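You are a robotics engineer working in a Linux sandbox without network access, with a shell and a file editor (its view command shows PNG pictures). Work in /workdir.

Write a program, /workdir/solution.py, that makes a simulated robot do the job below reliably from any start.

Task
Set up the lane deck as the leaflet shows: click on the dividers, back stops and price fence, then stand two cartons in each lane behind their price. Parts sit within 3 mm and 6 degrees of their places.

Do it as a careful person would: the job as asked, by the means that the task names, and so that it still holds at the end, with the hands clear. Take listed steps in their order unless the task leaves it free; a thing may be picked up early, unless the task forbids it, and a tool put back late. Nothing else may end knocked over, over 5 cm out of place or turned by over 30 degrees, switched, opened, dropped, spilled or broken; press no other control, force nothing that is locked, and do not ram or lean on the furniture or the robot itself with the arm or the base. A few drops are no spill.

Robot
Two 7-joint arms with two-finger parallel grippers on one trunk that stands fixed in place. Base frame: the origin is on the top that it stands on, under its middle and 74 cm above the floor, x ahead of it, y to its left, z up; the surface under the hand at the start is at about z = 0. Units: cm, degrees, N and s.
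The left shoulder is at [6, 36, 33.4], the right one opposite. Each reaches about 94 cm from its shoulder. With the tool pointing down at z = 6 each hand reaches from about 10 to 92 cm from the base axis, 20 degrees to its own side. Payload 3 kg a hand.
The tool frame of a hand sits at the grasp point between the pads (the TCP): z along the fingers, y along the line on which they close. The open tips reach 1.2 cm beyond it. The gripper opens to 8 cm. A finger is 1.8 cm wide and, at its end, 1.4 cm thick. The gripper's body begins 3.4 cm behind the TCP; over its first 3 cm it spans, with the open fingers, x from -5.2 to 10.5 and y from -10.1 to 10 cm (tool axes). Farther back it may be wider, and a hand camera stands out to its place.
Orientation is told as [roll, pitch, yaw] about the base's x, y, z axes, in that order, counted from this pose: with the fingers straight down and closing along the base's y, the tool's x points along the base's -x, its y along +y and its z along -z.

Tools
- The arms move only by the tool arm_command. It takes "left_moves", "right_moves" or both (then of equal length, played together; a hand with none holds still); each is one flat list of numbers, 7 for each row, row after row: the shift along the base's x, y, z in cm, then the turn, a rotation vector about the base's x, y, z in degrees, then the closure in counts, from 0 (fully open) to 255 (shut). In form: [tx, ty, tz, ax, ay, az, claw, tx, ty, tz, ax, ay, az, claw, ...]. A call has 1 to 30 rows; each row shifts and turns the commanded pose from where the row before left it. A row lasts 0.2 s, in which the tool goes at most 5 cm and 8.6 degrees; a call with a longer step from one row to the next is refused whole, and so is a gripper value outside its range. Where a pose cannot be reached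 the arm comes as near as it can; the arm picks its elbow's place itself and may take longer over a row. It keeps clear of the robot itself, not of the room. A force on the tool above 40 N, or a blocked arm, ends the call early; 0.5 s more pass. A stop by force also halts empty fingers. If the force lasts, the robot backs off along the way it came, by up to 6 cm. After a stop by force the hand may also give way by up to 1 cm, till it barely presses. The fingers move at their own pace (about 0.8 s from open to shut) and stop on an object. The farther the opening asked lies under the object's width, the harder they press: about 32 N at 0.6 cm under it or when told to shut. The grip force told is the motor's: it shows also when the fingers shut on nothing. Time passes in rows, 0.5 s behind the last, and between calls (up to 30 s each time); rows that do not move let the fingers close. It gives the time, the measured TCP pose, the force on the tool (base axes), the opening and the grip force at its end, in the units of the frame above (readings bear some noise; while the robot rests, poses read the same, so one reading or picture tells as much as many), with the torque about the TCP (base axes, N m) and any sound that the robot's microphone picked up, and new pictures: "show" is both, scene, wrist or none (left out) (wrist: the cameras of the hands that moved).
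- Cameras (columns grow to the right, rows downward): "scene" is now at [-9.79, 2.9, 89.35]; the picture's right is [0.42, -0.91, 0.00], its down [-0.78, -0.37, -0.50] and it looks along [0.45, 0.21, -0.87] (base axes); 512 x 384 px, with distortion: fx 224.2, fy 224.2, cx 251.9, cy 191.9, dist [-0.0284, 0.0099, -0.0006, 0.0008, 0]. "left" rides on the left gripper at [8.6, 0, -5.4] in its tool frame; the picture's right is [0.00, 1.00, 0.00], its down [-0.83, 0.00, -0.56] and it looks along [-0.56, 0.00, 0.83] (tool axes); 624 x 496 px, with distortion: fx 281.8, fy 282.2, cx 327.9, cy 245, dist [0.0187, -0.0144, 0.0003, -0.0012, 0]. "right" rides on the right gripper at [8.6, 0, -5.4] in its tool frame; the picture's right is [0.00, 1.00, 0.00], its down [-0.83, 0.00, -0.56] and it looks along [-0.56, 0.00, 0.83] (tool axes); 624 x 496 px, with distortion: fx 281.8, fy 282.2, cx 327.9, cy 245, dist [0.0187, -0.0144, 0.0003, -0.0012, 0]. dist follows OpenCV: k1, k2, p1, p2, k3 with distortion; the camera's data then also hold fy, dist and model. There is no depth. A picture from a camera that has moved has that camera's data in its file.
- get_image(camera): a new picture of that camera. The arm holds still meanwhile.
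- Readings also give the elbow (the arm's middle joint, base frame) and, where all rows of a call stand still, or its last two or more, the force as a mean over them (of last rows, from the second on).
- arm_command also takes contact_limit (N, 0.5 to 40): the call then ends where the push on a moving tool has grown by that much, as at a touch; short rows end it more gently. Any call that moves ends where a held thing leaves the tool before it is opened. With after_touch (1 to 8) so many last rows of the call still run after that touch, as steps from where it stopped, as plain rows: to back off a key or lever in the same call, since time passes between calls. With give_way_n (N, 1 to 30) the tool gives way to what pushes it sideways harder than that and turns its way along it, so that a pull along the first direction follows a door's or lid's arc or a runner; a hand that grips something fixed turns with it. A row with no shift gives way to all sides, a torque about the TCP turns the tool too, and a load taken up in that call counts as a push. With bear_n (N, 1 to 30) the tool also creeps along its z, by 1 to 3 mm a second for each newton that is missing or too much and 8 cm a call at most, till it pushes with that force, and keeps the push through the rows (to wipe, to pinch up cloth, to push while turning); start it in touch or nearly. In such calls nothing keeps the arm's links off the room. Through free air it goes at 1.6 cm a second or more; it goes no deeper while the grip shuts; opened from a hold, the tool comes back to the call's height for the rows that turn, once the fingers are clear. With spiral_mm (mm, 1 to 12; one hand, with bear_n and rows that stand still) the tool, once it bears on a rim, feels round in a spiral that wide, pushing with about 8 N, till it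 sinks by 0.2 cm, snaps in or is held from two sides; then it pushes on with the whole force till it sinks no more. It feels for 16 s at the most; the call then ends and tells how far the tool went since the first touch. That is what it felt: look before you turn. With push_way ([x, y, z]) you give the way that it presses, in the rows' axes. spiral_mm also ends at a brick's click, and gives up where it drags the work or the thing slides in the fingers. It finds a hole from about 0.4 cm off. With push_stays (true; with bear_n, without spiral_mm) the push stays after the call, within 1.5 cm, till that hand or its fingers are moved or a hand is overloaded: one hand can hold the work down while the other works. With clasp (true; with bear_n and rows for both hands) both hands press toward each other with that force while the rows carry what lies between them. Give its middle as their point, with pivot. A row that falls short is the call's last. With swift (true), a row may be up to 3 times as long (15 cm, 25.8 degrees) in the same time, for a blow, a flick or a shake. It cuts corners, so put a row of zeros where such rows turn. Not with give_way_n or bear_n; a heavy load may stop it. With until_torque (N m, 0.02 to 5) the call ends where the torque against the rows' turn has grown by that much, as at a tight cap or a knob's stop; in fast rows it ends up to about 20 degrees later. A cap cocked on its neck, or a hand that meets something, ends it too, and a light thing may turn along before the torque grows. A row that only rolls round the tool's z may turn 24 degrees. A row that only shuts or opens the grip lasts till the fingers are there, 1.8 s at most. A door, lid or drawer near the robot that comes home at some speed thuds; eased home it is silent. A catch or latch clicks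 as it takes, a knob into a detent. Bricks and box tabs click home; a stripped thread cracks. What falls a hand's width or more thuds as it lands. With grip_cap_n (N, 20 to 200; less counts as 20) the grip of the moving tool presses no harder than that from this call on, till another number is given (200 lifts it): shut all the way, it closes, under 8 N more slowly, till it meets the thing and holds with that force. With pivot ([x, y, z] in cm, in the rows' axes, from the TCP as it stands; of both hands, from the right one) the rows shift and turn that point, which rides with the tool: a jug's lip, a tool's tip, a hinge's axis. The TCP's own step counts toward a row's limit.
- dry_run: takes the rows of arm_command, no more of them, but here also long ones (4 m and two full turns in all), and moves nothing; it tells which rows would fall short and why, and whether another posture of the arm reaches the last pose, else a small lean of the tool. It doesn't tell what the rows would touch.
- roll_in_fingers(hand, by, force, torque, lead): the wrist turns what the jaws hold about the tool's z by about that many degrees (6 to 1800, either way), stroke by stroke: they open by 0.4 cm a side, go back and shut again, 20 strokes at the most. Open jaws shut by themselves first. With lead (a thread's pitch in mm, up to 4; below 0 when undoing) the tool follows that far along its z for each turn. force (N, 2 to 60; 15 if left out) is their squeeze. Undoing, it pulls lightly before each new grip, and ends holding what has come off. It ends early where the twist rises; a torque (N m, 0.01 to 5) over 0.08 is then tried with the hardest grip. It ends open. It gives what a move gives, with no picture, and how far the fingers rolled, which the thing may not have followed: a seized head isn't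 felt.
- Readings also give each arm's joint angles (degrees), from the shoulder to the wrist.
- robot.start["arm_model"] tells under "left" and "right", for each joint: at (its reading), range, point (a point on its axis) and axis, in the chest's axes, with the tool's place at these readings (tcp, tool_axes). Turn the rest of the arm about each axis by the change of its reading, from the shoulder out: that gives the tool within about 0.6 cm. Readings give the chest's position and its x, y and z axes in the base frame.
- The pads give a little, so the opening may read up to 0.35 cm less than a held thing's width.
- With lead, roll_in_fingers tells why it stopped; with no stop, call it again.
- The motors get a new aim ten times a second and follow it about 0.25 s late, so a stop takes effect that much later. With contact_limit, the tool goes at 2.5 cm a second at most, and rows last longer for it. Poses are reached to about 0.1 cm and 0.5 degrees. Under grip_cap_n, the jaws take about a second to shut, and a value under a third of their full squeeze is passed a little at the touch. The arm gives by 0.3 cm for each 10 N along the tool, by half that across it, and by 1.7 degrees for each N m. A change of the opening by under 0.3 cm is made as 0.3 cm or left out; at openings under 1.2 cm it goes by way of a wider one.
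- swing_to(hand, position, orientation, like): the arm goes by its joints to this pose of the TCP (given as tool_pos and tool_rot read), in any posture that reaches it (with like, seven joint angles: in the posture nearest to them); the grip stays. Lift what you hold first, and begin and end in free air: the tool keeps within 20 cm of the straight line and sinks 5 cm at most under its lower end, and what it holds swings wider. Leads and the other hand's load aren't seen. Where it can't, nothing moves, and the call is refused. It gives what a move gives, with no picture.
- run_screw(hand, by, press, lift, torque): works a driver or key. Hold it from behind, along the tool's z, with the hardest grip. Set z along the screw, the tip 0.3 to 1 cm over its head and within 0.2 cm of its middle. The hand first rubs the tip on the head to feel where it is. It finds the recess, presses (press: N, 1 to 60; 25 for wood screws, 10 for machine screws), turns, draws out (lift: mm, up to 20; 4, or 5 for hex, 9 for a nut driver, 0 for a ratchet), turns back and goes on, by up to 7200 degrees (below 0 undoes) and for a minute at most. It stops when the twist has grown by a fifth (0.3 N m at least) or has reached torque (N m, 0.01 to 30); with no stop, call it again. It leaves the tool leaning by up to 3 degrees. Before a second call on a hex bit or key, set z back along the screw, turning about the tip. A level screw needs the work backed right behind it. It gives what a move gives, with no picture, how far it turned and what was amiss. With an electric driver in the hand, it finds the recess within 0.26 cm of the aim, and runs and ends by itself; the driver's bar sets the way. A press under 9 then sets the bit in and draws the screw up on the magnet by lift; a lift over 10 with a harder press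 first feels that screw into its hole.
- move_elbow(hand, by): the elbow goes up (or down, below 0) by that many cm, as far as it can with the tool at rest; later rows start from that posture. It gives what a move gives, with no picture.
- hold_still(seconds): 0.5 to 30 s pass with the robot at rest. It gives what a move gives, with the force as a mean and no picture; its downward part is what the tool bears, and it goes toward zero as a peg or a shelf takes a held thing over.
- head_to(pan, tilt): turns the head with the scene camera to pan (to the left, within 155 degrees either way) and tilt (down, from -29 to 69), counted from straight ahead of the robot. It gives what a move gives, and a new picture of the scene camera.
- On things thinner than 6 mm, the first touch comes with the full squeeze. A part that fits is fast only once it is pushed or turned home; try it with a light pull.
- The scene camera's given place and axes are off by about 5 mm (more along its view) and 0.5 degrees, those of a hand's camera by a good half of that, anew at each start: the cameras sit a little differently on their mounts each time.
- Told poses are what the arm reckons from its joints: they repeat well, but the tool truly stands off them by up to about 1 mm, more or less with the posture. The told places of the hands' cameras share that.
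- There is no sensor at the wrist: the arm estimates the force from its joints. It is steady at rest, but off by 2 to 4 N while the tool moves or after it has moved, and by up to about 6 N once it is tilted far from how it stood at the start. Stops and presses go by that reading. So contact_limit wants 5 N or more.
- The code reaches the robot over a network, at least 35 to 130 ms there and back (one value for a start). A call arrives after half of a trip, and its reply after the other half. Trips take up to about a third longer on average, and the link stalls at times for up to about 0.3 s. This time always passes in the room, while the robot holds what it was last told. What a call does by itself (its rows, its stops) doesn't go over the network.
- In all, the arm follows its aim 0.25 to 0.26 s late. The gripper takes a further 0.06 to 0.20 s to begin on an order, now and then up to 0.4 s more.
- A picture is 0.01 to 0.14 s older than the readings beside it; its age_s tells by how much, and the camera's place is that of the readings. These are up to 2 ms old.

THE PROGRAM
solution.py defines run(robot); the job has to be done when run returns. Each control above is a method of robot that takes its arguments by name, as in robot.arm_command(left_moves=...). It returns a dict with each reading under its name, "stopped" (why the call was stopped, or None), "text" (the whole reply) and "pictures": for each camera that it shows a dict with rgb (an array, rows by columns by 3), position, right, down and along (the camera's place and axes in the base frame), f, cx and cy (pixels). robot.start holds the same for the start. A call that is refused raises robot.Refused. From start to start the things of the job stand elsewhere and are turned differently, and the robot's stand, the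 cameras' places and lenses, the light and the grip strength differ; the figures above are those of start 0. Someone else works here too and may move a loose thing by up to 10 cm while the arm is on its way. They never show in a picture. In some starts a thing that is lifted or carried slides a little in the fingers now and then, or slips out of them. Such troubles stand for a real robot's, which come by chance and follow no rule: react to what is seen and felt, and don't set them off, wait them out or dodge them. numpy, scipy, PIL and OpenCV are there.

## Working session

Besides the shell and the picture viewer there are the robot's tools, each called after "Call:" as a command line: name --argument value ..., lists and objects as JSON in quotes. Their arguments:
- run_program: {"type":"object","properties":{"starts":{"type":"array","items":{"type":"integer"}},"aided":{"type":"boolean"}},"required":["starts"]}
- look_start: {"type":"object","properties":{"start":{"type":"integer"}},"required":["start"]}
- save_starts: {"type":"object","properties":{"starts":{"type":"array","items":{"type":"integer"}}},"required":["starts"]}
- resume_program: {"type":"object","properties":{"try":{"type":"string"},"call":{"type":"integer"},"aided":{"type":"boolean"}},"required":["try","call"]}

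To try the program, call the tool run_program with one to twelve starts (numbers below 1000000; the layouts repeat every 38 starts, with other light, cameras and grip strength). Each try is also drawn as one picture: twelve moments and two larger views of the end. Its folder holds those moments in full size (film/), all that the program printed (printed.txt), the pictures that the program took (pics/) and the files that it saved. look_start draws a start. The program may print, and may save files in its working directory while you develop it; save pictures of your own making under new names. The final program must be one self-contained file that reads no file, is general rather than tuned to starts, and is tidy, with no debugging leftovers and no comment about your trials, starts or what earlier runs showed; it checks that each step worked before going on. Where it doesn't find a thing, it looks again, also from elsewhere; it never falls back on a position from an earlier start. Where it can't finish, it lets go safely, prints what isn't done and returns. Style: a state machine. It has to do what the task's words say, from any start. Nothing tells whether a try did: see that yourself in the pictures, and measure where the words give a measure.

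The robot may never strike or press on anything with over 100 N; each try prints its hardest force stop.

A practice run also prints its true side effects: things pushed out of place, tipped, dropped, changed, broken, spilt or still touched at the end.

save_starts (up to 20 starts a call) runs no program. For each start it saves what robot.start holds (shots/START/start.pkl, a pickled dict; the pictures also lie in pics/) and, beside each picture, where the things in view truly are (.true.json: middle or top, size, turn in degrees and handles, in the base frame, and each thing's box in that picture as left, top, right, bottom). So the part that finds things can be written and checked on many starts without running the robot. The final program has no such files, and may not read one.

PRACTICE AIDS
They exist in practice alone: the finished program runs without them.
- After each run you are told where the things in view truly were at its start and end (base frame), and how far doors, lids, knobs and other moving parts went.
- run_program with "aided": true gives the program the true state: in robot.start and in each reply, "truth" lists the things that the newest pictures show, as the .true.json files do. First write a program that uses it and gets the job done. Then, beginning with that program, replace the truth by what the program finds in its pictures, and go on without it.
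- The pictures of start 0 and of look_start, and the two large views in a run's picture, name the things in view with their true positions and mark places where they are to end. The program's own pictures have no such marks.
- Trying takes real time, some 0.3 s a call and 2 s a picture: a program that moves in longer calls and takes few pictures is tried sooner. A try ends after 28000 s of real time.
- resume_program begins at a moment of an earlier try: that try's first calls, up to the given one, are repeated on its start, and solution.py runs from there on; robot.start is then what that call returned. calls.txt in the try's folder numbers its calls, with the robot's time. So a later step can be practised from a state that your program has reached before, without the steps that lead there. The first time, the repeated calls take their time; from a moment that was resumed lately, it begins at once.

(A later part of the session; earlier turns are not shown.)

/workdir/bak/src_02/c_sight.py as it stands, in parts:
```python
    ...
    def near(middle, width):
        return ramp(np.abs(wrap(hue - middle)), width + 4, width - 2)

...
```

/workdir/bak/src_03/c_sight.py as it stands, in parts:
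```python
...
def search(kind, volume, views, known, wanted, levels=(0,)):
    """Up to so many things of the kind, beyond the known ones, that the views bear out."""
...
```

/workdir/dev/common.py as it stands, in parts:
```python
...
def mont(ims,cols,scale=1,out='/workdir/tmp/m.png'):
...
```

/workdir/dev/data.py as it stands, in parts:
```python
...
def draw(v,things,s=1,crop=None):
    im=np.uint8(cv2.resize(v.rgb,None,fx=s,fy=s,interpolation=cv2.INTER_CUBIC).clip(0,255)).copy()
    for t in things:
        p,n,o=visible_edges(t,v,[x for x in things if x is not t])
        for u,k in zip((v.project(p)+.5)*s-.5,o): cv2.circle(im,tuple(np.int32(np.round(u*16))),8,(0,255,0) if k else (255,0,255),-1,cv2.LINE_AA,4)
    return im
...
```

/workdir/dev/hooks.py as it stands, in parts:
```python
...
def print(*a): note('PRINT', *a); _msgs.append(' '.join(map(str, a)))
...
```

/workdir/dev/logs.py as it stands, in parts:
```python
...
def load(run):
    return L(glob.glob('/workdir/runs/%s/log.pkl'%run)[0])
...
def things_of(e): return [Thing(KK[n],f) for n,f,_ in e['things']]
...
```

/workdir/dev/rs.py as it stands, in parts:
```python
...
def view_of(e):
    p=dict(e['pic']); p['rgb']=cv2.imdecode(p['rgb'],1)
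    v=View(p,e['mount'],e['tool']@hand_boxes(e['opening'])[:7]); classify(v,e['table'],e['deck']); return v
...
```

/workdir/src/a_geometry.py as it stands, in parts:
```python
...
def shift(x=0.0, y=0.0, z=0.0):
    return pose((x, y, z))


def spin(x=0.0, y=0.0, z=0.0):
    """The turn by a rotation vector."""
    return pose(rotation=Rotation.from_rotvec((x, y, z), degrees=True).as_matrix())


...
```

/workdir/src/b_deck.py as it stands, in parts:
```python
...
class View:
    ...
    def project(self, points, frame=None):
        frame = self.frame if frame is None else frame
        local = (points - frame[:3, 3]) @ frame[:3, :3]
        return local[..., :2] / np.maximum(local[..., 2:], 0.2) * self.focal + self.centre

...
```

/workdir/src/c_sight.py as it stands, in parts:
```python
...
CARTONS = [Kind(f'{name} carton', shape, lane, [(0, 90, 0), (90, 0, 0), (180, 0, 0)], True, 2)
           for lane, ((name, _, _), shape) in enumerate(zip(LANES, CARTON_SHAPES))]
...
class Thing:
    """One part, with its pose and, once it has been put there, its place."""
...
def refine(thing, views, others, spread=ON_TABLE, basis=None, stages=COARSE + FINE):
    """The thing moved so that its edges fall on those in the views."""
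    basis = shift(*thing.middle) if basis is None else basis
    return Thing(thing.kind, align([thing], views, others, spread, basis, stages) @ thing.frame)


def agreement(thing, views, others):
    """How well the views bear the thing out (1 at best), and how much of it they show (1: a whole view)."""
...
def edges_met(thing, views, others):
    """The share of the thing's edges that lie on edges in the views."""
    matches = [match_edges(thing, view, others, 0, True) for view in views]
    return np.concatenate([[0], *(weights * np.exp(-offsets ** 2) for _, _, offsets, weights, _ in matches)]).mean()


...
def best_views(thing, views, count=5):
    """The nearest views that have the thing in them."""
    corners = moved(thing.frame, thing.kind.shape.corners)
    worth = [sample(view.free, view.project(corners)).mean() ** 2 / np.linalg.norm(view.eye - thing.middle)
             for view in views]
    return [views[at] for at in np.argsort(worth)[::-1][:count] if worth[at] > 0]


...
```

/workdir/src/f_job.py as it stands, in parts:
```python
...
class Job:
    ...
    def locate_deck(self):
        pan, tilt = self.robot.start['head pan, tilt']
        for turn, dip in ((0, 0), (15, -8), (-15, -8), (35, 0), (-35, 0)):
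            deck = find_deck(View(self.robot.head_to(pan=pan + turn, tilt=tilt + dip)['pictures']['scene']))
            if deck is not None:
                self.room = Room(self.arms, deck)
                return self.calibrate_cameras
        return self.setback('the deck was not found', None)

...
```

Call:
run_program --starts '[79,80,81,82,83,86]' --aided true

```text
start 79: the program ran to its end; ended at 926 s after 597 calls; force stops 0; side effects: none; picture: runs/037_start79/film.png
truly, at the start (base frame, cm): rose soap carton middle [43.5, -26.6, 4.3], turned -74.0 degrees; rose soap carton middle [40.8, -40.0, 4.3], turned -85.0 degrees; air freshener carton middle [16.3, -26.2, 3.9], turned -96.0 degrees; air freshener carton middle [26.6, -33.7, 3.9], turned -107.0 degrees; flush block carton middle [50.2, -31.5, 3.5], turned -87.0 degrees; flush block carton middle [56.4, -37.4, 3.5], turned -103.0 degrees; moth ball carton middle [34.0, -29.8, 3.7], turned -170.0 degrees; moth ball carton middle [34.5, -41.9, 3.7], turned 67.0 degrees; lane divider middle [39.8, 39.0, 2.0], turned -100.0 degrees; lane divider middle [30.7, 31.6, 2.0], turned -94.0 degrees; lane divider middle [28.4, 26.0, 2.0], turned -92.0 degrees; lane divider middle [32.3, 21.4, 2.0], turned -88.0 degrees; lane divider middle [24.2, 17.1, 2.0], turned -89.0 degrees; back stop middle [42.6, 31.5, 2.8], turned -109.0 degrees; back stop middle [44.1, 18.6, 2.8], turned -106.0 degrees; back stop middle [55.3, 22.1, 2.8], turned -69.0 degrees
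truly, at the end (base frame, cm): rose soap carton middle [31.3, 7.5, 5.7], turned -90.0 degrees; rose soap carton middle [28.2, 7.6, 5.7], turned -91.0 degrees; air freshener carton middle [28.5, -0.2, 5.3], turned -90.0 degrees; air freshener carton middle [32.0, -0.2, 5.3], turned -90.0 degrees; flush block carton middle [32.5, -7.9, 4.9], turned -90.0 degrees; flush block carton middle [28.7, -7.9, 4.9], turned 90.0 degrees; moth ball carton middle [31.6, -15.7, 5.1], turned -90.0 degrees; moth ball carton middle [28.2, -15.5, 5.1], turned 90.0 degrees; lane divider middle [33.4, 11.4, 3.4], turned -90.0 degrees; lane divider middle [33.4, 3.7, 3.4], turned -90.0 degrees; lane divider middle [33.4, -11.7, 3.4], turned -90.0 degrees; lane divider middle [33.4, -19.4, 3.4], turned -90.0 degrees; lane divider middle [33.4, -4.0, 3.4], turned -90.0 degrees; back stop middle [34.3, 7.6, 4.2], turned -90.0 degrees; back stop middle [34.7, -15.6, 4.2], turned -90.0 degrees; back stop middle [35.1, -0.2, 4.2], turned -90.0 degrees
price fence: it had to be pushed into the open | the lane deck is set up cpu 209

start 80: the program ran to its end; ended at 1267 s after 1500 calls; force stops 0; side effects: none; picture: runs/037_start80/film.png
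truly, at the start (base frame, cm): rose soap carton middle [42.3, -30.4, 4.3], turned -85.0 degrees; rose soap carton middle [43.1, -41.2, 4.3], turned -125.0 degrees; air freshener carton middle [14.8, -19.8, 3.9], turned -108.0 degrees; air freshener carton middle [21.5, -33.3, 3.9], turned -58.0 degrees; flush block carton middle [47.5, -25.1, 3.5], turned -86.0 degrees; flush block carton middle [48.4, -33.1, 3.5], turned -80.0 degrees; moth ball carton middle [34.8, -31.4, 3.7], turned -103.0 degrees; moth ball carton middle [34.1, -42.1, 3.7], turned 26.0 degrees; lane divider middle [31.8, 39.7, 2.0], turned -91.0 degrees; lane divider middle [29.1, 32.3, 2.0], turned -88.0 degrees; lane divider middle [31.5, 28.6, 2.0], turned -92.0 degrees; lane divider middle [20.7, 24.2, 2.0], turned -99.0 degrees; lane divider middle [32.9, 19.5, 2.0], turned -87.0 degrees; back stop middle [55.1, 23.9, 2.8], turned -84.0 degrees; back stop middle [44.3, 24.3, 2.8], turned -128.0 degrees; back stop middle [58.9, 30.0, 2.8], turned -76.0 degrees
truly, at the end (base frame, cm): rose soap carton middle [31.4, 7.6, 5.7], turned -90.0 degrees; rose soap carton middle [43.1, -41.2, 4.3], turned -125.0 degrees; air freshener carton middle [31.9, -0.1, 5.3], turned -91.0 degrees; air freshener carton middle [21.5, -33.3, 3.9], turned -58.0 degrees; flush block carton middle [32.5, -7.9, 4.9], turned -90.0 degrees; flush block carton middle [48.3, -14.7, 2.8], turned -163.0 degrees; moth ball carton middle [31.6, -15.6, 5.1], turned -90.0 degrees; moth ball carton middle [34.1, -42.1, 3.7], turned 26.0 degrees; lane divider middle [33.4, -11.7, 3.4], turned -90.0 degrees; lane divider middle [33.4, 3.7, 3.4], turned 90.0 degrees; lane divider middle [33.4, -4.0, 3.4], turned -90.0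 degrees; lane divider middle [33.4, 11.4, 3.4], turned -90.0 degrees; lane divider middle [33.4, -19.4, 3.4], turned -90.0 degrees; back stop middle [34.7, -15.5, 4.2], turned -90.0 degrees; price fence middle [25.8, -4.0, 3.1], turned -90.0 degrees; leaflet middle [67.1, -12.1, 13.3], turned -92.0 degrees
h block carton: the other hand did not get it | flush block carton: the other hand did not get it | flush block carton: it was laid down | no way to set the front flush block carton | no way to set the front flush block carton | no way to set the front flush block carton | CRASH ntimeError('dev cap')
                                              ^^^^^^^^^^^^^^^^^^^^^^^^^^^^^
RuntimeError: dev cap
 cpu 332

start 81: the program ran to its end; ended at 711 s after 460 calls; force stops 0; side effects: none; picture: runs/037_start81/film.png
truly, at the start (base frame, cm): rose soap carton middle [42.5, -2.0, 4.3], turned -82.0 degrees; rose soap carton middle [44.0, -14.5, 4.3], turned -73.0 degrees; air freshener carton middle [19.3, 7.9, 3.9], turned -95.0 degrees; air freshener carton middle [21.1, -14.0, 3.9], turned -111.0 degrees; flush block carton middle [49.1, 4.6, 3.5], turned -56.0 degrees; flush block carton middle [54.1, -8.3, 3.5], turned -101.0 degrees; moth ball carton middle [32.4, -6.1, 3.7], turned -80.0 degrees; moth ball carton middle [35.5, -15.6, 3.7], turned -95.0 degrees; lane divider middle [22.6, 64.9, 2.0], turned -83.0 degrees; lane divider middle [29.8, 58.7, 2.0], turned -91.0 degrees; lane divider middle [32.0, 55.0, 2.0], turned -93.0 degrees; lane divider middle [32.0, 47.9, 2.0], turned -87.0 degrees; lane divider middle [26.5, 43.2, 2.0], turned -93.0 degrees; back stop middle [42.2, 60.6, 2.8], turned -97.0 degrees; back stop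 middle [45.6, 45.6, 2.8], turned -97.0 degrees; back stop middle [47.8, 58.6, 2.8], turned -123.0 degrees
truly, at the end (base frame, cm): rose soap carton middle [31.4, 32.6, 5.7], turned -90.0 degrees; rose soap carton middle [28.1, 32.6, 5.7], turned -90.0 degrees; air freshener carton middle [31.8, 24.8, 5.3], turned -91.0 degrees; air freshener carton middle [28.3, 24.9, 5.3], turned -90.0 degrees; flush block carton middle [32.5, 17.1, 4.9], turned -90.0 degrees; flush block carton middle [28.5, 17.2, 4.9], turned -90.0 degrees; moth ball carton middle [31.5, 9.5, 5.1], turned -90.0 degrees; moth ball carton middle [28.3, 9.4, 5.1], turned -90.0 degrees; lane divider middle [33.4, 13.3, 3.4], turned -90.0 degrees; lane divider middle [33.4, 36.4, 3.4], turned -90.0 degrees; lane divider middle [33.4, 28.7, 3.4], turned -90.0 degrees; lane divider middle [33.4, 5.6, 3.4], turned -90.0 degrees; lane divider middle [33.4, 21.0, 3.4], turned -90.0 degrees; back stop middle [35.1, 24.9, 4.2], turned -90.0 degrees; back stop middle [34.7, 9.5, 4.2], turned -90.0 degrees; back stop middle [34.3, 32.6, 4.2], turned -90.0 degrees
the lane deck is set up cpu 123

start 82: the program ran to its end; ended at 1055 s after 665 calls; force stops 0; side effects: none; picture: runs/037_start82/film.png
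truly, at the start (base frame, cm): rose soap carton middle [43.0, -10.5, 4.3], turned -116.0 degrees; rose soap carton middle [39.4, -28.2, 4.3], turned -105.0 degrees; air freshener carton middle [16.3, -7.6, 3.9], turned -96.0 degrees; air freshener carton middle [19.2, -18.9, 3.9], turned -111.0 degrees; flush block carton middle [49.7, -14.5, 3.5], turned -96.0 degrees; flush block carton middle [54.7, -22.9, 3.5], turned -119.0 degrees; moth ball carton middle [35.4, -15.4, 3.7], turned -86.0 degrees; moth ball carton middle [31.4, -27.2, 3.7], turned -89.0 degrees; lane divider middle [22.1, 54.0, 2.0], turned -82.0 degrees; lane divider middle [21.8, 48.1, 2.0], turned -109.0 degrees; lane divider middle [32.5, 41.5, 2.0], turned -93.0 degrees; lane divider middle [33.5, 36.7, 2.0], turned -89.0 degrees; lane divider middle [34.7, 32.8, 2.0], turned -87.0 degrees; back stop middle [33.3, 50.2, 2.8], turned -112.0 degrees; back stop middle [44.1, 32.5, 2.8], turned -100.0 degrees; back stop middle [59.2, 34.0, 2.8], turned -108.0 degrees
truly, at the end (base frame, cm): rose soap carton middle [31.2, 22.6, 5.7], turned -90.0 degrees; rose soap carton middle [28.2, 22.6, 5.7], turned -90.0 degrees; air freshener carton middle [31.9, 15.0, 5.3], turned -90.0 degrees; air freshener carton middle [28.6, 14.8, 5.3], turned -90.0 degrees; flush block carton middle [32.5, 7.1, 4.9], turned -90.0 degrees; flush block carton middle [28.7, 7.1, 4.9], turned 90.0 degrees; moth ball carton middle [31.5, -0.5, 5.1], turned -90.0 degrees; moth ball carton middle [28.4, -0.5, 5.1], turned -90.0 degrees; lane divider middle [33.4, 18.7, 3.4], turned -90.0 degrees; lane divider middle [33.4, 26.4, 3.4], turned -90.0 degrees; lane divider middle [33.4, 11.0, 3.4], turned -90.0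 degrees; lane divider middle [33.4, 3.3, 3.4], turned 90.0 degrees; lane divider middle [33.4, -4.4, 3.4], turned -90.0 degrees; back stop middle [34.7, -0.6, 4.2], turned -90.0 degrees; price fence middle [25.8, 11.0, 3.1], turned -90.0 degrees; zero tile middle [29.0, -89.0, 3.7], turned -90.0 degrees
the back stop 4 did not click | the back stop 4 did not click | the divider 4 is off its place | the divider 5 was pressed again | the divider 3 was pressed again | the divider 2 was pressed again | the divider 1 was pressed again | the lane deck is set up cpu 165

start 83: the program ran to its end; ended at 790 s after 496 calls; force stops 0; side effects: none; picture: runs/037_start83/film.png
truly, at the start (base frame, cm): rose soap carton middle [44.7, -31.0, 4.3], turned -98.0 degrees; rose soap carton middle [41.0, -44.0, 4.3], turned -83.0 degrees; air freshener carton middle [16.3, -24.1, 3.9], turned -129.0 degrees; air freshener carton middle [29.1, -31.3, 3.9], turned -55.0 degrees; flush block carton middle [52.1, -28.4, 3.5], turned -108.0 degrees; flush block carton middle [48.1, -39.1, 3.5], turned -105.0 degrees; moth ball carton middle [36.3, -27.4, 3.7], turned -88.0 degrees; moth ball carton middle [33.7, -41.0, 3.7], turned -109.0 degrees; lane divider middle [27.1, 38.8, 2.0], turned -71.0 degrees; lane divider middle [29.5, 31.3, 2.0], turned -95.0 degrees; lane divider middle [32.3, 26.5, 2.0], turned -94.0 degrees; lane divider middle [23.0, 21.4, 2.0], turned -91.0 degrees; lane divider middle [29.4, 17.2, 2.0], turned -91.0 degrees; back stop middle [41.4, 34.1, 2.8], turned -64.0 degrees; back stop middle [40.0, 20.2, 2.8], turned -86.0 degrees; back stop middle [57.1, 33.2, 2.8], turned -86.0 degrees
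truly, at the end (base frame, cm): rose soap carton middle [31.3, 7.7, 5.7], turned -90.0 degrees; rose soap carton middle [28.3, 7.6, 5.7], turned -90.0 degrees; air freshener carton middle [28.4, -0.1, 5.3], turned 90.0 degrees; air freshener carton middle [31.9, 0.0, 5.3], turned -90.0 degrees; flush block carton middle [32.4, -7.8, 4.9], turned -90.0 degrees; flush block carton middle [28.7, -7.8, 4.9], turned -90.0 degrees; moth ball carton middle [31.5, -15.5, 5.1], turned -90.0 degrees; moth ball carton middle [28.4, -15.5, 5.1], turned -90.0 degrees; lane divider middle [33.4, 11.4, 3.4], turned -90.0 degrees; lane divider middle [33.4, -4.0, 3.4], turned -90.0 degrees; lane divider middle [33.4, -11.7, 3.4], turned -90.0 degrees; lane divider middle [33.4, 3.7, 3.4], turned -90.0 degrees; lane divider middle [33.4, -19.4, 3.4], turned -90.0 degrees; back stop middle [34.3, 7.6, 4.2], turned -90.0 degrees; back stop middle [34.7, -15.5, 4.2], turned -90.0 degrees; back stop middle [35.1, -0.1, 4.2], turned -90.0 degrees
price fence: it had to be pushed into the open | the rear air freshener carton is off its place | the lane deck is set up cpu 151

start 86: the program ran to its end; ended at 781 s after 484 calls; force stops 0; side effects: none; picture: runs/037_start86/film.png
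truly, at the start (base frame, cm): rose soap carton middle [43.0, -20.0, 4.3], turned -85.0 degrees; rose soap carton middle [34.5, -32.9, 4.3], turned -120.0 degrees; air freshener carton middle [16.7, -10.5, 3.9], turned -120.0 degrees; air freshener carton middle [29.9, -21.2, 3.9], turned -120.0 degrees; flush block carton middle [46.0, -8.1, 3.5], turned -107.0 degrees; flush block carton middle [61.1, -25.8, 3.5], turned -51.0 degrees; moth ball carton middle [36.5, -18.8, 3.7], turned -103.0 degrees; moth ball carton middle [20.3, -26.1, 3.7], turned 82.0 degrees; lane divider middle [34.6, 46.8, 2.0], turned -90.0 degrees; lane divider middle [29.3, 41.8, 2.0], turned -97.0 degrees; lane divider middle [30.8, 37.2, 2.0], turned -92.0 degrees; lane divider middle [34.2, 32.2, 2.0], turned -100.0 degrees; lane divider middle [31.5, 27.1, 2.0], turned -89.0 degrees; back stop middle [44.3, 43.3, 2.8], turned -110.0 degrees; back stop middle [44.7, 36.1, 2.8], turned -114.0 degrees; back stop middle [57.9, 38.0, 2.8], turned -70.0 degrees
truly, at the end (base frame, cm): rose soap carton middle [31.3, 17.6, 5.7], turned -90.0 degrees; rose soap carton middle [28.4, 17.6, 5.7], turned -90.0 degrees; air freshener carton middle [28.4, 9.9, 5.3], turned -89.0 degrees; air freshener carton middle [31.9, 9.8, 5.3], turned -90.0 degrees; flush block carton middle [32.5, 2.2, 4.9], turned -90.0 degrees; flush block carton middle [28.6, 2.2, 4.9], turned -90.0 degrees; moth ball carton middle [31.7, -5.6, 5.1], turned -90.0 degrees; moth ball carton middle [28.3, -5.6, 5.1], turned 90.0 degrees; lane divider middle [33.4, 6.0, 3.4], turned -90.0 degrees; lane divider middle [33.4, 21.4, 3.4], turned -90.0 degrees; lane divider middle [33.4, 13.7, 3.4], turned -90.0 degrees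; lane divider middle [33.4, -1.7, 3.4], turned -90.0 degrees; lane divider middle [33.4, -9.4, 3.4], turned -90.0 degrees; back stop middle [35.9, 2.1, 4.2], turned -89.0 degrees; back stop middle [34.7, -5.6, 4.2], turned -90.0 degrees; back stop middle [35.1, 9.8, 4.2], turned -90.0 degrees
back stop: it slipped from the fingers | back stop: it slipped from the fingers | the lane deck is set up cpu 117
```

```bash
cd /workdir && grep -n -E "PRINT|PLAN" runs/037_start80/notes.txt | tail -n +14 | cut -c1-220
```

```text
509:  PLAN Move left price fence [50.19 -1.96  1.7 ] -> price fence [25.78 -4.01  1.4 ] grip [-0.65 -3.6   2.9 ] 0.3 z [ 0.  0. -1.] cost 4.1 cpu 2.5
561:  PLAN Move left flush block carton [ 47.35 -25.05   3.5 ] -> rear flush block carton [32.47 -7.87  1.4 ] grip [0. 0. 7.] 3.6 z [ 0.  0. -1.] cost 5.3 cpu 0.4
590:  PLAN Move left moth ball carton [ 34.73 -31.29   3.7 ] -> rear moth ball carton [ 31.56 -15.56   1.4 ] grip [0.  0.  7.5] 5.5 z [ 0.  0. -1.] cost 3.3 cpu 1.7
623:  PLAN Move right air freshener carton [ 14.89 -19.77   3.9 ] -> rear air freshener carton [31.88 -0.16  1.4 ] grip [0.  0.  7.8] 3.2 z [ 0.   -0.71 -0.71] cost 7.2 cpu 1.6
648:  PLAN Move right rose soap carton [ 42.23 -30.32   4.25] -> rear rose soap carton [31.29  7.54  1.4 ] grip [0.  0.  8.3] 5.5 z [ 0.  0. -1.] cost 4.5 cpu 3.6
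703:  PLAN Handover left flush block carton [ 48.19 -32.54   4.15] -> None [43.98 13.75 10.97] grip [0.  1.7 0.9] 3.6 z [ 0.   -0.87  0.5 ] cost 7.8 cpu 8.9
736:PRINT flush block carton: the other hand did not get it
738:  PLAN Handover left flush block carton [43.98 12.27 13.86] -> None [44.04  1.75 10.97] grip [-0.04  1.96  0.9 ] 3.6 z [-0.01 -0.86  0.5 ] cost 7.1 cpu 0.5
756:PRINT flush block carton: the other hand did not get it
758:  PLAN Handover left flush block carton [43.96  0.11 13.58] -> None [44.07  3.1  12.38] grip [-0.03  1.92  1.  ] 3.6 z [-0.01 -0.82  0.57] cost 7.5 cpu 0.5
782:PRINT flush block carton: the other hand did not get it
784:  PLAN Move left flush block carton [43.87  0.73 12.76] -> None [ 47.19 -13.58   6.81] grip [0.06 1.66 1.02] 3.6 z [-0.   -0.43  0.91] cost 1.5 cpu 0.2
800:PRINT flush block carton: it was laid down
1144:PRINT no way to set the front flush block carton
1411:PRINT no way to set the front flush block carton
1678:PRINT no way to set the front flush block carton
```

```bash
cd /workdir && n=$(grep -n "PLAN.*back stop 4" runs/037_start82/notes.txt | head -1 | cut -d: -f1); sed -n "$((n)),$((n+75))p" runs/037_start82/notes.txt | grep -v "agree approach" | sed -E 's/ q \[[^]]*\]//' | cut -c1-300
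```

```text
  PLAN Move left back stop [44.03 32.46  2.8 ] -> back stop 4 [34.79 -0.56  1.4 ] grip [-1.1  0.   5. ] 0.4 z [ 0.  0. -1.] cost 2.4 cpu 3.4
STATE approach 
  #172 arm_c left rows=14 t=262.5 [42.91, 32.75, 10.0] [-0.4, 0.0, -100.0] F [0.3, 0.6, -0.4] w 1.99 e 64.8
  #173 picture 34 left
    TRUTH approach back stop off(tool) [ 0.05  0.06 -0.  ] tilt 0 yaw -100.0 mine -100.0 
  #174 arm_c left rows=3 t=264.1 [43.07, 32.49, 7.94] [-0.4, 0.2, -99.8] F [1.0, 0.1, 0.8] w 1.99 e 63.79
  #175 arm_c left rows=6 t=265.8 [43.11, 32.53, 4.99] [-0.4, 0.2, -99.8] F [-0.5, 0.5, -0.5] w 1.99 e 62.1
STATE grip 
  #176 arm_c left rows=1 t=266.8 [43.1, 32.52, 5.0] [-0.4, 0.2, -99.8] F [-0.5, 0.5, -0.4] w 0.34 e 62.1
STATE carry 
  #177 arm_c left rows=21 t=271.8 [33.7, -0.69, 8.94] [-0.4, 0.4, -89.8] F [-1.4, 0.2, 7.3] w 0.28 e 62.1 HEARD pop
STATE aim 
  #178 picture 35 left
    TRUTH aim back stop off(tool) [0.22 0.07 1.54] tilt 3 yaw -90.0 mine -89.8 FAR
  AIM back stop slide [0.04 0.1  1.29 0.01 0.   0.08] deck [-0.04 -0.14 -0.01  0.   -0.01 -0.12]
STATE click 
  #179 arm_c left rows=1 t=272.9 [33.61, -0.79, 8.88] [-0.3, 0.6, -89.7] F [-1.4, 1.9, 12.2] w 0.28 e 62.02
  #180 arm_c left rows=5 t=274.5 [33.63, -1.07, 8.77] [-0.3, -0.1, -89.8] F [-4.7, 2.6, 28.7] w 0.28 e 61.91
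  #181 arm_c left rows=3 t=291.3 [34.06, -1.23, 8.63] [-0.4, 0.5, -91.1] F [0.2, 2.8, 7.7] w 0.28 e 61.8
    TEXT left joints allow a turn about the tool's z of: [210.0, -200.0] | the left tool went since the first touch: [0.41, -0.19, -0.12]
  #182 arm_c left rows=1 t=292.0 [34.03, -1.22, 8.63] [-0.3, 0.5, -91.1] F [0.2, 3.1, 8.0] w 0.28 e 61.8
  #183 arm_c left rows=4 t=293.4 [33.56, -0.7, 9.75] [-0.5, -0.1, -89.7] F [-0.5, -0.4, -1.6] w 0.28 e 62.49
PRINT the back stop 4 did not click
STATE aim 
  #184 picture 36 left
    TRUTH aim back stop off(tool) [ 0.22  0.01 -0.05] tilt 4 yaw -90.0 mine -89.7 FAR
  AIM back stop slide [ 0.18  0.03  0.   -0.04  0.04  0.03] deck [-0.06 -0.09  0.01 -0.04 -0.02 -0.11]
STATE click 
  #185 arm_c left rows=3 t=295.1 [33.58, -0.91, 9.18] [-0.4, -0.1, -89.7] F [-0.3, 1.2, 0.5] w 0.28 e 62.19 STOPPED stopped in row 3 (left hand): the force on the tool changed by as much as was asked; the commanded pose now lies on the row's line, as far along as the tool got
    TEXT left joints allow a turn about the tool's z of: [210.0, -200.0] | stopped in row 3 (left hand): the force on the tool changed by as much as was asked; the commanded pose now lies on the row's line, as far along as the tool got
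  #186 arm_c left rows=3 t=298.0 [33.44, -1.01, 8.62] [0.0, 1.2, -89.6] F [0.1, 0.5, 0.3] w 0.28 e 61.91 STOPPED stopped in row 3 (left hand): it sank and bears again, or is held from two sides; the commanded pose is now the measured one
    TEXT left joints allow a turn about the tool's z of: [220.0, -200.0] | the left tool went since the first touch: [-0.17, -0.06, -0.55] | stopped in row 3 (left hand): it sank and bears again, or is held from two sides; the commanded pose is now the measured one
  #187 arm_c left rows=1 t=298.8 [33.45, -1.02, 8.62] [-0.1, 1.2, -89.6] F [0.4, 0.6, 0.9] w 0.28 e 61.91
  #188 arm_c left rows=3 t=299.9 [33.6, -0.83, 9.99] [-0.4, 0.1, -89.6] F [0.0, 0.1, -0.4] w 0.28 e 62.61
PRINT the back stop 4 did not click
STATE reroute 7
  PLAN Move left back stop [34.76 -0.55  6.49] -> None [ 27.53 -13.03   0.  ] grip [-1.16 -0.28  6.3 ] 0.4 z [-0.01  0.   -1.  ] cost 2.5 cpu 0.3
STATE carry 
  #190 arm_c left rows=12 t=303.4 [26.41, -13.27, 8.05] [-0.4, 0.1, -89.6] F [0.6, 0.7, 0.0] w 0.28 e 59.2
STATE aim 
  #191 picture 37 left
    TRUTH aim back stop off(tool) [ 0.09 -0.07 -0.05] tilt 4 yaw -90.0 mine -89.7 FAR
  AIM back stop slide [ 0.02 -0.03 -0.   -0.01  0.03  0.  ] deck [0. 0. 0. 0. 0. 0.]
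STATE stand 
  #192 arm_c left rows=1 t=304.5 [26.39, -13.28, 8.09] [-0.4, 0.1, -89.6] F [0.5, 0.7, -0.1] w 0.28 e 59.2
  #193 arm_c left rows=2 t=305.5 [26.37, -13.3, 7.55] [-0.4, 0.1, -89.6] F [1.4, 0.6, -0.6] w 0.28 e 58.9
  #194 arm_c left rows=5 t=307.3 [26.39, -13.29, 6.49] [-0.4, 0.1, -89.6] F [1.4, 1.4, 2.0] w 0.28 e 58.4 STOPPED stopped in row 5 (left hand): the force on the tool changed by as much as was asked; the commanded pose now lies on the row's line, as far along as the tool got
    TEXT left joints allow a turn about the tool's z of: [230.0, -180.0] | stopped in row 5 (left hand): the force on the tool changed by as much as was asked; the commanded pose now lies on the row's line, as far along as the tool got
STATE release 
  #195 arm_c left rows=1 t=308.3 [26.39, -13.28, 6.48] [-0.4, 0.1, -89.6] F [1.5, 1.1, 1.1] w 1.37 e 58.4
  #196 arm_c left rows=4 t=309.6 [26.44, -13.32, 11.47] [-0.4, 0.1, -89.6] F [-0.8, 1.5, 0.6] w 1.37 e 60.7
STATE choose 8
STATE search_near 
  #198 arm_c left rows=14 t=313.2 [42.52, -0.6, 25.8] [-0.4, 30.0, -0.3] F [-1.9, -1.1, -0.1] w 8.01 e 62.07
  #199 picture 38 left
  #201 arm_c left rows=30 t=320.2 [37.76, -4.43, 21.05] [-0.1, -1.9, 141.2] F [0.1, 1.0, 0.1] w 8.01 e 64.19
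  #202 arm_c left rows=3 t=321.4 [37.28, -4.87, 20.5] [0.0, -5.0, 120.2] F [0.9, 1.5, 1.3] w 8.01 e 63.8
  #203 picture 39 left
  #205 arm_c left rows=30 t=328.4 [30.69, -1.84, 20.55] [-0.1, -4.9, -18.9] F [1.2, -0.3, -0.4] w 8.01 e 65.69
  #206 arm_c left rows=4 t=329.9 [29.96, -1.48, 20.58] [-0.1, -5.0, 10.5] F [0.6, 0.2, -0.1] w 8.01 e 65.68
  #207 picture 40 left
  #209 arm_c left rows=11 t=333.1 [33.15, 4.02, 20.78] [-0.1, -5.1, -70.1] F [0.4, 0.2, -0.2] w 8.01 e 65.9
  #210 picture 41 left
  #212 arm_c left rows=11 t=336.4 [39.07, 1.96, 20.63] [-0.1, -5.0, -149.7] F [-0.6, 1.3, -0.5] w 8.01 e 65.11
  #213 picture 42 left
   agree update rose soap carton [ 43.11 -10.51   4.25] 0.88 4.90 
   agree update rose soap carton [ 39.48 -28.11   4.25] 0.85 3.51 
   agree update air freshener carton [ 19.28 -18.93   3.9 ] 0.95 3.29 
   agree update air freshener carton [16.43 -7.63  3.9 ] 0.92 3.64 
   agree update flush block carton [ 54.8  -22.85   3.5 ] 0.96 1.49 
   agree update flush block carton [ 49.74 -14.45   3.5 ] 0.79 2.07 
   agree update moth ball carton [ 35.42 -15.39   3.7 ] 0.95 4.73 
   agree update moth ball carton [ 31.5 -27.2   3.7] 0.87 2.90 
```

```bash
cd /workdir && grep -n "agree update flush" runs/037_start80/notes.txt | cut -c1-120; sed -n '700,802p' runs/037_start80/notes.txt | grep -v "agree approach" | sed -E 's/ F \[[^]]*\]//' | cut -c1-250 | awk '!/dry_run/ || (++n%6==1)'; cat runs/03[3-7]*/notes.txt runs/031*/notes.txt runs/030*/notes.txt | grep "AIM" | python3 -c "
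import sys,re,numpy as np
z=[float(re.search(r'slide \[([^]]*)\]',l).group(1).split()[2]) for l in sys.stdin]; z=np.array(z); print(len(z), np.sort(z[z>.35]).round(1))"
```

```text
222:   agree update flush block carton [ 47.39 -25.19   3.5 ] 0.81 1.90 
268:   agree update flush block carton [ 47.39 -25.19   3.5 ] 0.80 4.94 
351:   agree update flush block carton [ 47.41 -25.21   3.5 ] 0.92 1.71 
364:   agree update flush block carton [ 48.57 -32.13   4.15] 0.66 0.73 
494:   agree update flush block carton [ 47.32 -25.11   3.5 ] 0.88 1.73 
507:   agree update flush block carton [ 48.45 -32.48   4.15] 0.73 0.75 
546:   agree update flush block carton [ 47.34 -25.04   3.5 ] 0.88 1.75 
559:   agree update flush block carton [ 48.38 -32.5    4.15] 0.78 0.73 
686:   agree update flush block carton [32.47 -7.87  4.9 ] 0.89 2.93 at place
699:   agree update flush block carton [ 48.4  -32.52   4.15] 0.54 1.44 
866:   agree update flush block carton [32.42 -7.94  4.9 ] 0.00 0.00 at place
990:   agree update flush block carton [32.42 -7.94  4.9 ] 0.77 2.15 at place
1256:   agree update flush block carton [32.48 -7.98  4.9 ] 0.79 2.18 at place
1269:   agree update flush block carton [ 48.23 -14.79   2.75] 0.91 4.52 
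1523:   agree update flush block carton [32.49 -7.99  4.9 ] 0.79 2.18 at place
1536:   agree update flush block carton [ 48.25 -14.79   2.75] 0.92 4.51 
1790:   agree update flush block carton [32.48 -8.02  4.9 ] 0.79 2.18 at place
1803:   agree update flush block carton [ 48.24 -14.82   2.75] 0.91 4.51 
STATE choose 21
  #438 arm_c right rows=25 t=754.3 [11.94, -90.03, 39.52] [0.3, 0.1, -70.3] w 7.96 e 65.2 q [-18, -6, -63, 112, -6, 71, -9]
  #439 swing right rows=0 t=755.6 [11.94, -89.96, 39.5] [0.3, 0.1, -70.4] w 7.96 e 64.4 q [-2, -15, -76, 112, -15, 72, -2]
  PLAN Handover left flush block carton [ 48.19 -32.54   4.15] -> None [43.98 13.75 10.97] grip [0.  1.7 0.9] 3.6 z [ 0.   -0.87  0.5 ] cost 7.8 cpu 8.9
STATE approach 
  #442 arm_c left rows=30 t=763.3 [38.68, -4.02, 17.28] [8.5, -20.2, -46.5] w 4.91 e 64.0 q [35, 6, 13, 143, -44, 15, 44]
  #443 arm_c left rows=8 t=766.3 [45.59, -28.72, 10.46] [10.7, -24.7, -74.2] w 4.91 e 48.8 q [41, 48, 19, 92, -47, 19, 20]
  #444 picture 83 left
    TRUTH approach flush block carton off(tool) [-0.27 -0.11  0.83] tilt 0 yaw -80.0 mine -69.6 FAR
  #445 arm_c left rows=2 t=768.1 [46.43, -28.94, 8.77] [10.7, -24.5, -76.6] w 4.91 e 47.1 q [40, 51, 20, 90, -46, 19, 16]
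  #446 arm_c left rows=7 t=770.1 [47.41, -30.06, 6.06] [10.7, -24.5, -76.6] w 4.91 e 44.31 q [41, 57, 19, 84, -46, 19, 15]
STATE grip 
  #447 arm_c left rows=1 t=771.8 [47.35, -30.13, 6.32] [10.5, -24.7, -76.9] w 3.67 e 44.4 q [41, 56, 19, 84, -46, 19, 14]
STATE carry 
  #448 arm_c left rows=22 t=777.3 [43.96, 15.13, 12.69] [158.9, -89.7, 110.6] w 3.59 e 24.49 q [-90, 98, 59, 150, -16, 27, -107]
  #449 move_ left rows=0 t=780.2 [43.99, 15.08, 12.72] [158.9, -89.8, 110.5] w 3.59 e 56.22 q [-36, 33, 34, 143, 80, 74, -169]
STATE aim 
  #450 picture 84 left
    TRUTH aim flush block carton off(tool) [-0.54 -0.15  0.99] tilt 63 yaw -94.0 mine -90.2 FAR
  AIM flush block carton slide [0. 0. 0. 0. 0. 0.] deck [0. 0. 0. 0. 0. 0.]
STATE take_over 
  #453 arm_c right rows=30 t=789.2 [39.81, -4.95, 23.85] [-26.4, -0.1, 150.3] w 6.75 e 64.79 q [89, -20, -54, 158, -24, 11, -94]
  #454 arm_c right rows=4 t=790.7 [43.91, 7.8, 21.33] [-29.8, 0.2, -179.8] w 6.75 e 59.7 q [154, -29, -109, 135, -15, 16, -129]
  #455 move_ right rows=0 t=792.0 [43.91, 7.77, 21.34] [-30.0, 0.2, -180.0] w 6.75 e 61.69 q [161, -21, -114, 135, 11, 15, -148]
  #456 picture 85 right
  #457 arm_c right rows=2 t=796.0 [43.94, 8.75, 19.68] [-29.9, 0.2, -180.0] w 6.75 e 60.1 q [164, -26, -117, 134, -2, 13, -138]
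  #458 arm_c right rows=6 t=797.9 [44.01, 9.82, 17.77] [-29.9, 0.4, 179.9] w 6.75 e 57.09 q [164, -35, -119, 131, -28, 13, -119] STOPPED stopped in row 6 (right hand): the force on the tool changed by as much as was asked; the commanded pose now lies
    TEXT right joints allow a turn about the tool's z of: [240.0, -120.0] | stopped in row 6 (right hand): the force on the tool changed by as much as was asked; the commanded pose now lies on the row's line, as far along as the tool got
  #459 arm_c right rows=4 t=800.0 [43.94, 7.44, 22.19] [-29.9, 0.3, 179.9] w 6.75 e 58.9 q [149, -32, -105, 135, -25, 18, -121]
  #461 arm_c right rows=25 t=805.9 [47.9, -28.03, 43.44] [0.0, -0.3, -0.5] w 7.96 e 63.92 q [55, -31, -36, 128, -18, 78, 28]
  #462 swing right rows=0 t=808.0 [47.89, -28.01, 43.44] [-0.1, -0.3, -0.6] w 7.96 e 65.6 q [10, -24, 0, 129, 0, 76, 11]
  #464 arm_c right rows=20 t=812.8 [11.96, -89.94, 39.44] [0.4, 0.2, -69.9] w 7.96 e 65.3 q [-23, -6, -59, 113, -5, 71, -10]
  #465 swing right rows=0 t=814.2 [12.04, -89.88, 39.44] [0.2, 0.3, -69.8] w 7.96 e 64.39 q [-2, -15, -76, 112, -15, 72, -2]
PRINT flush block carton: the other hand did not get it
STATE reroute 22
  PLAN Handover left flush block carton [43.98 12.27 13.86] -> None [44.04  1.75 10.97] grip [-0.04  1.96  0.9 ] 3.6 z [-0.01 -0.86  0.5 ] cost 7.1 cpu 0.5
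STATE carry 
  #467 arm_c left rows=8 t=817.1 [44.06, 3.07, 12.66] [75.4, -89.0, -166.6] w 3.56 e 54.4 q [-24, 38, 41, 138, 95, 65, -173]
  #468 move_ left rows=0 t=818.4 [44.03, 3.08, 12.67] [74.5, -89.0, -165.7] w 3.56 e 56.41 q [-6, 31, 23, 138, 101, 76, -171]
STATE aim 
  #469 picture 86 left
    TRUTH aim flush block carton off(tool) [ 0.02 -0.09  1.08] tilt 55 yaw -92.0 mine -90.7 FAR
  AIM flush block carton slide [0. 0. 0. 0. 0. 0.] deck [0. 0. 0. 0. 0. 0.]
STATE take_over 
  #472 arm_c right rows=27 t=826.9 [43.78, -4.41, 21.36] [30.6, -1.0, -0.8] w 6.75 e 65.4 q [76, -4, -37, 146, 54, 26, -8]
  #473 picture 87 right
  #474 arm_c right rows=3 t=831.6 [43.78, -3.67, 18.98] [35.5, -1.3, -0.7] w 6.75 e 64.79 q [76, 2, -37, 144, 73, 28, -25]
  #475 arm_c right rows=6 t=833.4 [44.0, -2.19, 16.52] [35.0, -1.3, -0.8] w 6.82 e 63.71 q [80, 8, -40, 141, 80, 30, -30]
  #476 arm_c right rows=1 t=834.8 [44.02, -2.25, 16.76] [35.2, -1.1, -1.0] w 0.0 e 63.79 q [80, 8, -40, 141, 80, 30, -29]
  #477 arm_c right rows=1 t=836.2 [43.88, -1.95, 16.48] [35.2, -1.0, -0.9] w 6.25 e 63.71 q [80, 9, -40, 141, 81, 30, -30]
  #478 arm_c right rows=4 t=837.6 [43.82, -4.81, 20.51] [35.2, -1.1, -0.9] w 6.25 e 65.3 q [79, -3, -42, 146, 66, 27, -20]
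  #480 arm_c right rows=27 t=844.0 [11.94, -89.95, 39.44] [0.5, 0.2, -69.9] w 8.01 e 64.99 q [-9, -10, -71, 112, -9, 71, -7]
  #481 swing right rows=0 t=845.0 [11.93, -89.96, 39.39] [0.5, 0.1, -69.9] w 8.01 e 64.4 q [-2, -15, -76, 112, -15, 72, -3]
PRINT flush block carton: the other hand did not get it
STATE reroute 23
  PLAN Handover left flush block carton [43.96  0.11 13.58] -> None [44.07  3.1  12.38] grip [-0.03  1.92  1.  ] 3.6 z [-0.01 -0.82  0.57] cost 7.5 cpu 0.5
STATE carry 
  #483 arm_c left rows=5 t=847.4 [43.92, 3.19, 14.53] [2.3, -62.5, -92.9] w 3.54 e 62.3 q [2, 14, 26, 142, 101, 48, -155]
STATE aim 
  #484 picture 88 left
    TRUTH aim flush block carton off(tool) [ 1.73 -0.07  1.  ] tilt 3 yaw -91.0 mine -90.5 FAR
  AIM flush block carton slide [0. 0. 0. 0. 0. 0.] deck [0. 0. 0. 0. 0. 0.]
STATE take_over 
  #487 arm_c right rows=26 t=854.9 [43.76, -7.6, 17.94] [62.4, -1.3, -0.3] w 6.8 e 47.81 q [115, -61, -96, 155, 29, 2, -24]
  #488 move_ right rows=0 t=857.4 [43.79, -7.54, 18.03] [62.5, -1.3, -0.3] w 6.8 e 63.99 q [137, -10, -114, 148, 93, 47, -61]
  #489 picture 89 right
  #492 arm_c right rows=9 t=862.7 [43.84, -7.73, 12.47] [92.4, -1.5, -0.8] w 6.8 e 52.51 q [141, -44, -132, 141, 87, 62, -84]
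  #493 move_ right rows=0 t=864.0 [43.85, -7.73, 12.5] [92.3, -1.5, -0.8] w 6.8 e 55.6 q [160, -34, -150, 141, 94, 75, -84]
  #494 picture 90 right
  #495 arm_c right rows=2 t=867.7 [43.76, -5.9, 12.54] [92.3, -1.5, -0.8] w 6.8 e 55.0 q [158, -36, -145, 140, 95, 72, -85]
  #496 arm_c right rows=7 t=869.8 [43.92, -3.18, 12.37] [91.6, -1.5, -1.0] w 6.84 e 52.18 q [149, -44, -133, 138, 94, 60, -86]
  #497 arm_c right rows=1 t=871.2 [43.93, -3.26, 12.48] [92.1, -1.4, -1.0] w 0.0 e 52.2 q [148, -44, -133, 138, 94, 61, -86]
  #498 arm_c right rows=1 t=872.6 [43.82, -2.79, 12.55] [92.3, -1.4, -0.6] w 6.18 e 51.98 q [149, -44, -133, 138, 94, 61, -86]
  #499 arm_c right rows=4 t=874.0 [43.74, -7.78, 12.52] [92.3, -1.4, -0.6] w 6.18 e 51.49 q [137, -46, -129, 141, 85, 59, -84]
  #501 arm_c right rows=17 t=878.3 [48.01, -28.06, 43.42] [-0.1, -0.2, 0.0] w 7.99 e 56.09 q [113, 54, -126, 125, 41, 92, -26]
  #502 move_ right rows=0 t=880.0 [48.02, -28.06, 43.39] [0.0, -0.2, 0.0] w 7.99 e 64.3 q [150, 30, -147, 128, 16, 78, -4]
  #503 swing right rows=0 t=885.3 [47.97, -28.13, 43.4] [0.3, -0.2, 0.1] w 7.99 e 65.61 q [10, -24, 0, 129, 0, 75, 10]
  #505 arm_c right rows=20 t=890.3 [11.99, -89.94, 39.46] [-0.2, 0.1, -70.1] w 7.99 e 65.31 q [-23, -6, -58, 113, -6, 70, -9]
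  #506 swing right rows=0 t=891.7 [11.98, -89.96, 39.41] [-0.4, 0.0, -70.1] w 7.99 e 64.51 q [-2, -15, -75, 112, -15, 72, -2]
PRINT flush block carton: the other hand did not get it
STATE reroute 24
  PLAN Move left flush block carton [43.87  0.73 12.76] -> None [ 47.19 -13.58   6.81] grip [0.06 1.66 1.02] 3.6 z [-0.   -0.43  0.91] cost 1.5 cpu 0.2
STATE carry 
  #508 arm_c left rows=9 t=894.5 [47.69, -15.38, 9.22] [10.7, -24.8, -76.8] w 3.54 e 47.18 q [29, 53, 39, 86, 120, -33, -159]
  #509 move_ left rows=0 t=896.0 [47.67, -15.43, 9.23] [10.7, -24.9, -76.8] w 3.54 e 48.19 q [43, 49, 14, 80, 159, -26, -188]
    TEXT left hand out of reach, approached as far as the arm can: row 1
STATE aim 
  #510 picture 91 left
    TRUTH aim flush block carton off(tool) [ 2.01  0.08 -0.03] tilt 71 yaw -47.0 mine -72.5 FAR
  AIM flush block carton slide [0. 0. 0. 0. 0. 0.] deck [0. 0. 0. 0. 0. 0.]
STATE stand 
  #511 arm_c left rows=1 t=897.7 [47.7, -15.44, 9.24] [10.7, -24.8, -76.9] w 3.54 e 48.19 q [43, 49, 14, 80, 159, -26, -188]
  #512 arm_c left rows=2 t=898.7 [47.69, -15.34, 8.62] [10.7, -24.8, -76.9] w 3.54 e 48.0 q [43, 49, 14, 80, 159, -26, -188]
  #513 arm_c left rows=5 t=900.4 [47.69, -15.37, 7.58] [10.6, -24.9, -76.8] w 3.54 e 47.41 q [39, 51, 21, 81, 145, -26, -176]
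STATE release 
  #514 arm_c left rows=1 t=901.8 [47.69, -15.37, 7.57] [10.7, -24.8, -76.9] w 4.36 e 47.41 q [40, 51, 21, 81, 145, -26, -176]
  #515 arm_c left rows=4 t=903.2 [46.36, -13.53, 11.82] [10.8, -24.8, -76.9] w 4.36 e 51.4 q [37, 43, 24, 89, 145, -27, -175]
PRINT flush block carton: it was laid down
STATE search_near 
  #516 dry_run left hand would fall short: row 5, 6, 7, 8, 9, 10, 11, 12, 13, 14, 15, 16 (row 5: joint 5, 6 at its end (1 is at the shoulder); short by 3.6 cm and 6.0 degrees; another posture of the arm reaches the last pose)
672 [0.4 0.4 0.4 0.4 0.4 0.5 0.5 0.5 0.6 0.6 0.8 0.8 1.3]
```

```bash
cd /workdir && sed -n '802,1150p' runs/037_start80/notes.txt | grep -v "agree " | sed -E 's/ F \[[^]]*\]//' | cut -c1-230 | awk '!/dry_run/ || (++n%30==1)' | head -60; cat > tmp/q48.py <<'EOF'
from dev.logs import *
Lg=load('037_start80')
es=[e for e in Lg if e['name']=='calibrate_cameras']
e1=[e for e in Lg if e['name']=='approach'][0]
th=[t for t in things_of(e1)]
T=[t for t in th if t.kind is CARTONS[2]]
for t in T: print(t.middle, t.frame[:3,:3].round(2).tolist())
ims=[]
tab={h:[e for e in Lg if e['arm']==h and e['table'] is not None][0] for h in ('left','right')}
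V=[view_of(e,tab[e['arm']]['mount'],tab[e['arm']]['table'],e1['deck']) for e in es]
t=T[1]; near=best_views(t,V); ot=[x for x in th if x is not t]
tr=Thing(t.kind,shift(48.4,-33.1)@spin(z=10))
print(agreement(t,near,ot),agreement(tr,near,ot),edges_met(t,near,ot),edges_met(tr,near,ot), agreement(refine(tr,near,ot),near,ot))
for v in near[:4]:
    u=np.int32(v.project(t.middle)); im=draw(v,[t],3,ot); c=cv2.resize(np.uint8(cls(v)),None,fx=3,fy=3)
    a,b=max(0,u[1]*3-140),max(0,u[0]*3-140); ims+=[im[a:a+280,b:b+280],c[a:a+280,b:b+280]]
mont(ims,4)
EOF
python3 -m tmp.q48
```

```text
  #516 dry_run left hand would fall short: row 5, 6, 7, 8, 9, 10, 11, 12, 13, 14, 15, 16 (row 5: joint 5, 6 at its end (1 is at the shoulder); short by 3.6 cm and 6.0 degrees; another posture of the arm reaches the last pose)
  #546 dry_run left hand would fall short: row 4, 5, 6, 7, 8, 9, 10, 11, 12, 13, 14, 15, 16 (row 4: joint 5, 6 at its end (1 is at the shoulder); short by 0.4 cm and 4.0 degrees; another posture of the arm reaches the last pose)
STATE search_table 
  #576 dry_run left hand would fall short: row 4, 5, 6, 7, 8, 9, 10, 11, 12, 13, 14 (row 4: joint 5, 6 at its end (1 is at the shoulder); short by 3.4 cm and 5.0 degrees; another posture of the arm reaches the last pose)
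  #606 dry_run left hand would fall short: row 4, 5, 6, 7, 8, 9, 10, 11, 12, 13, 14 (row 4: joint 5, 6 at its end (1 is at the shoulder); short by 3.8 cm and 7.0 degrees; another posture of the arm reaches the last pose)
  #636 dry_run left hand would fall short: row 4, 5, 6, 7, 8, 9, 10, 11, 12, 13, 14 (row 4: joint 5, 6 at its end (1 is at the shoulder); short by 3.4 cm and 5.0 degrees; another posture of the arm reaches the last pose)
  #657 arm_c right rows=19 t=933.3 [45.03, -32.23, 29.13] [20.5, 9.5, 3.5] w 7.99 e 65.3 q [32, -21, -33, 144, 10, 65, -5]
  #658 picture 92 right
  #664 arm_c right rows=4 t=936.0 [47.72, -44.08, 31.01] [0.3, 15.1, -0.2] w 7.99 e 65.8 q [25, -13, -33, 132, -9, 75, -3]
  #665 picture 93 right
  #671 arm_c right rows=4 t=938.8 [36.47, -49.98, 29.93] [0.0, 30.0, -0.3] w 7.99 e 65.32 q [20, -21, -36, 139, -18, 89, -6]
  #672 picture 94 right
  #675 dry_run left hand would fall short: row 13, 14, 15, 16, 17, 18, 19, 20, 21, 22, 23, 24, 25, 26, 27, 28, 29, 30 (row 13: joint 5, 6 at its end (1 is at the shoulder); short by 3.7 cm and 5.0 degrees; another posture of the a
  #678 arm_c right rows=4 t=941.6 [35.53, -36.79, 29.06] [0.2, 35.0, -14.9] w 7.99 e 65.41 q [25, -22, -29, 143, -1, 90, 16]
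  #679 picture 95 right
  #685 arm_c right rows=15 t=946.5 [31.33, -30.26, 29.0] [21.4, 18.8, 7.1] w 7.99 e 61.7 q [27, -42, -27, 160, 4, 77, 4]
  #686 picture 96 right
STATE choose 25
  #688 arm_c right rows=21 t=955.9 [12.09, -89.96, 39.44] [0.2, 0.2, -69.8] w 7.99 e 62.22 q [7, -27, -79, 111, -27, 76, 6]
  #689 move_ right rows=0 t=957.2 [12.11, -89.98, 39.46] [0.3, 0.2, -69.8] w 7.99 e 65.0 q [-8, -10, -71, 112, -9, 71, -7]
  #690 swing right rows=0 t=958.3 [12.16, -89.97, 39.49] [0.2, 0.2, -69.8] w 7.99 e 64.5 q [-1, -15, -76, 112, -15, 72, -3]
  #715 dry_run left hand would fall short: row 4, 5, 6, 7, 8, 9, 10, 11, 12, 13, 14 (row 4: joint 5, 6 at its end (1 is at the shoulder); short by 3.4 cm and 5.0 degrees; another posture of the arm reaches the last pose)
  #745 dry_run left hand would fall short: row 2, 3, 4, 5, 6, 7, 8, 9, 10, 11, 12, 13, 14, 15, 16, 17, 18, 19, 20, 21, 22, 23, 24, 25, 26, 27, 28, 29, 30 (row 2: joint 5, 6 at its end (1 is at the shoulder); short by 0.9 cm and 9.
  #775 dry_run left hand would fall short: row 4, 5, 6, 7, 8, 9, 10, 11, 12, 13, 14 (row 4: joint 5, 6 at its end (1 is at the shoulder); short by 3.4 cm and 5.0 degrees; another posture of the arm reaches the last pose)
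  #805 dry_run left hand would fall short: row 3, 4, 5, 6, 7, 8, 9, 10, 11 (row 3: joint 5, 6 at its end (1 is at the shoulder); short by 0.3 cm and 6.0 degrees; another posture of the arm reaches the last pose)
STATE dead_end 
PRINT no way to set the front flush block carton
STATE search_table 
[ 47.39 -25.19   3.5 ] [[1.0, -0.06, -0.0], [0.06, 1.0, -0.0], [0.0, 0.0, 1.0]]
[ 48.3  -33.11   3.5 ] [[0.99, -0.16, -0.0], [0.16, 0.99, 0.0], [0.0, -0.0, 1.0]]
(np.float64(0.6547819454482686), np.float64(4.56256364041695)) (np.float64(0.6833305614771532), np.float64(4.562651272514315)) 0.7420339106908337 0.5458448898881328 (np.float64(0.654485986550691), np.float64(4.56286891177505))
```

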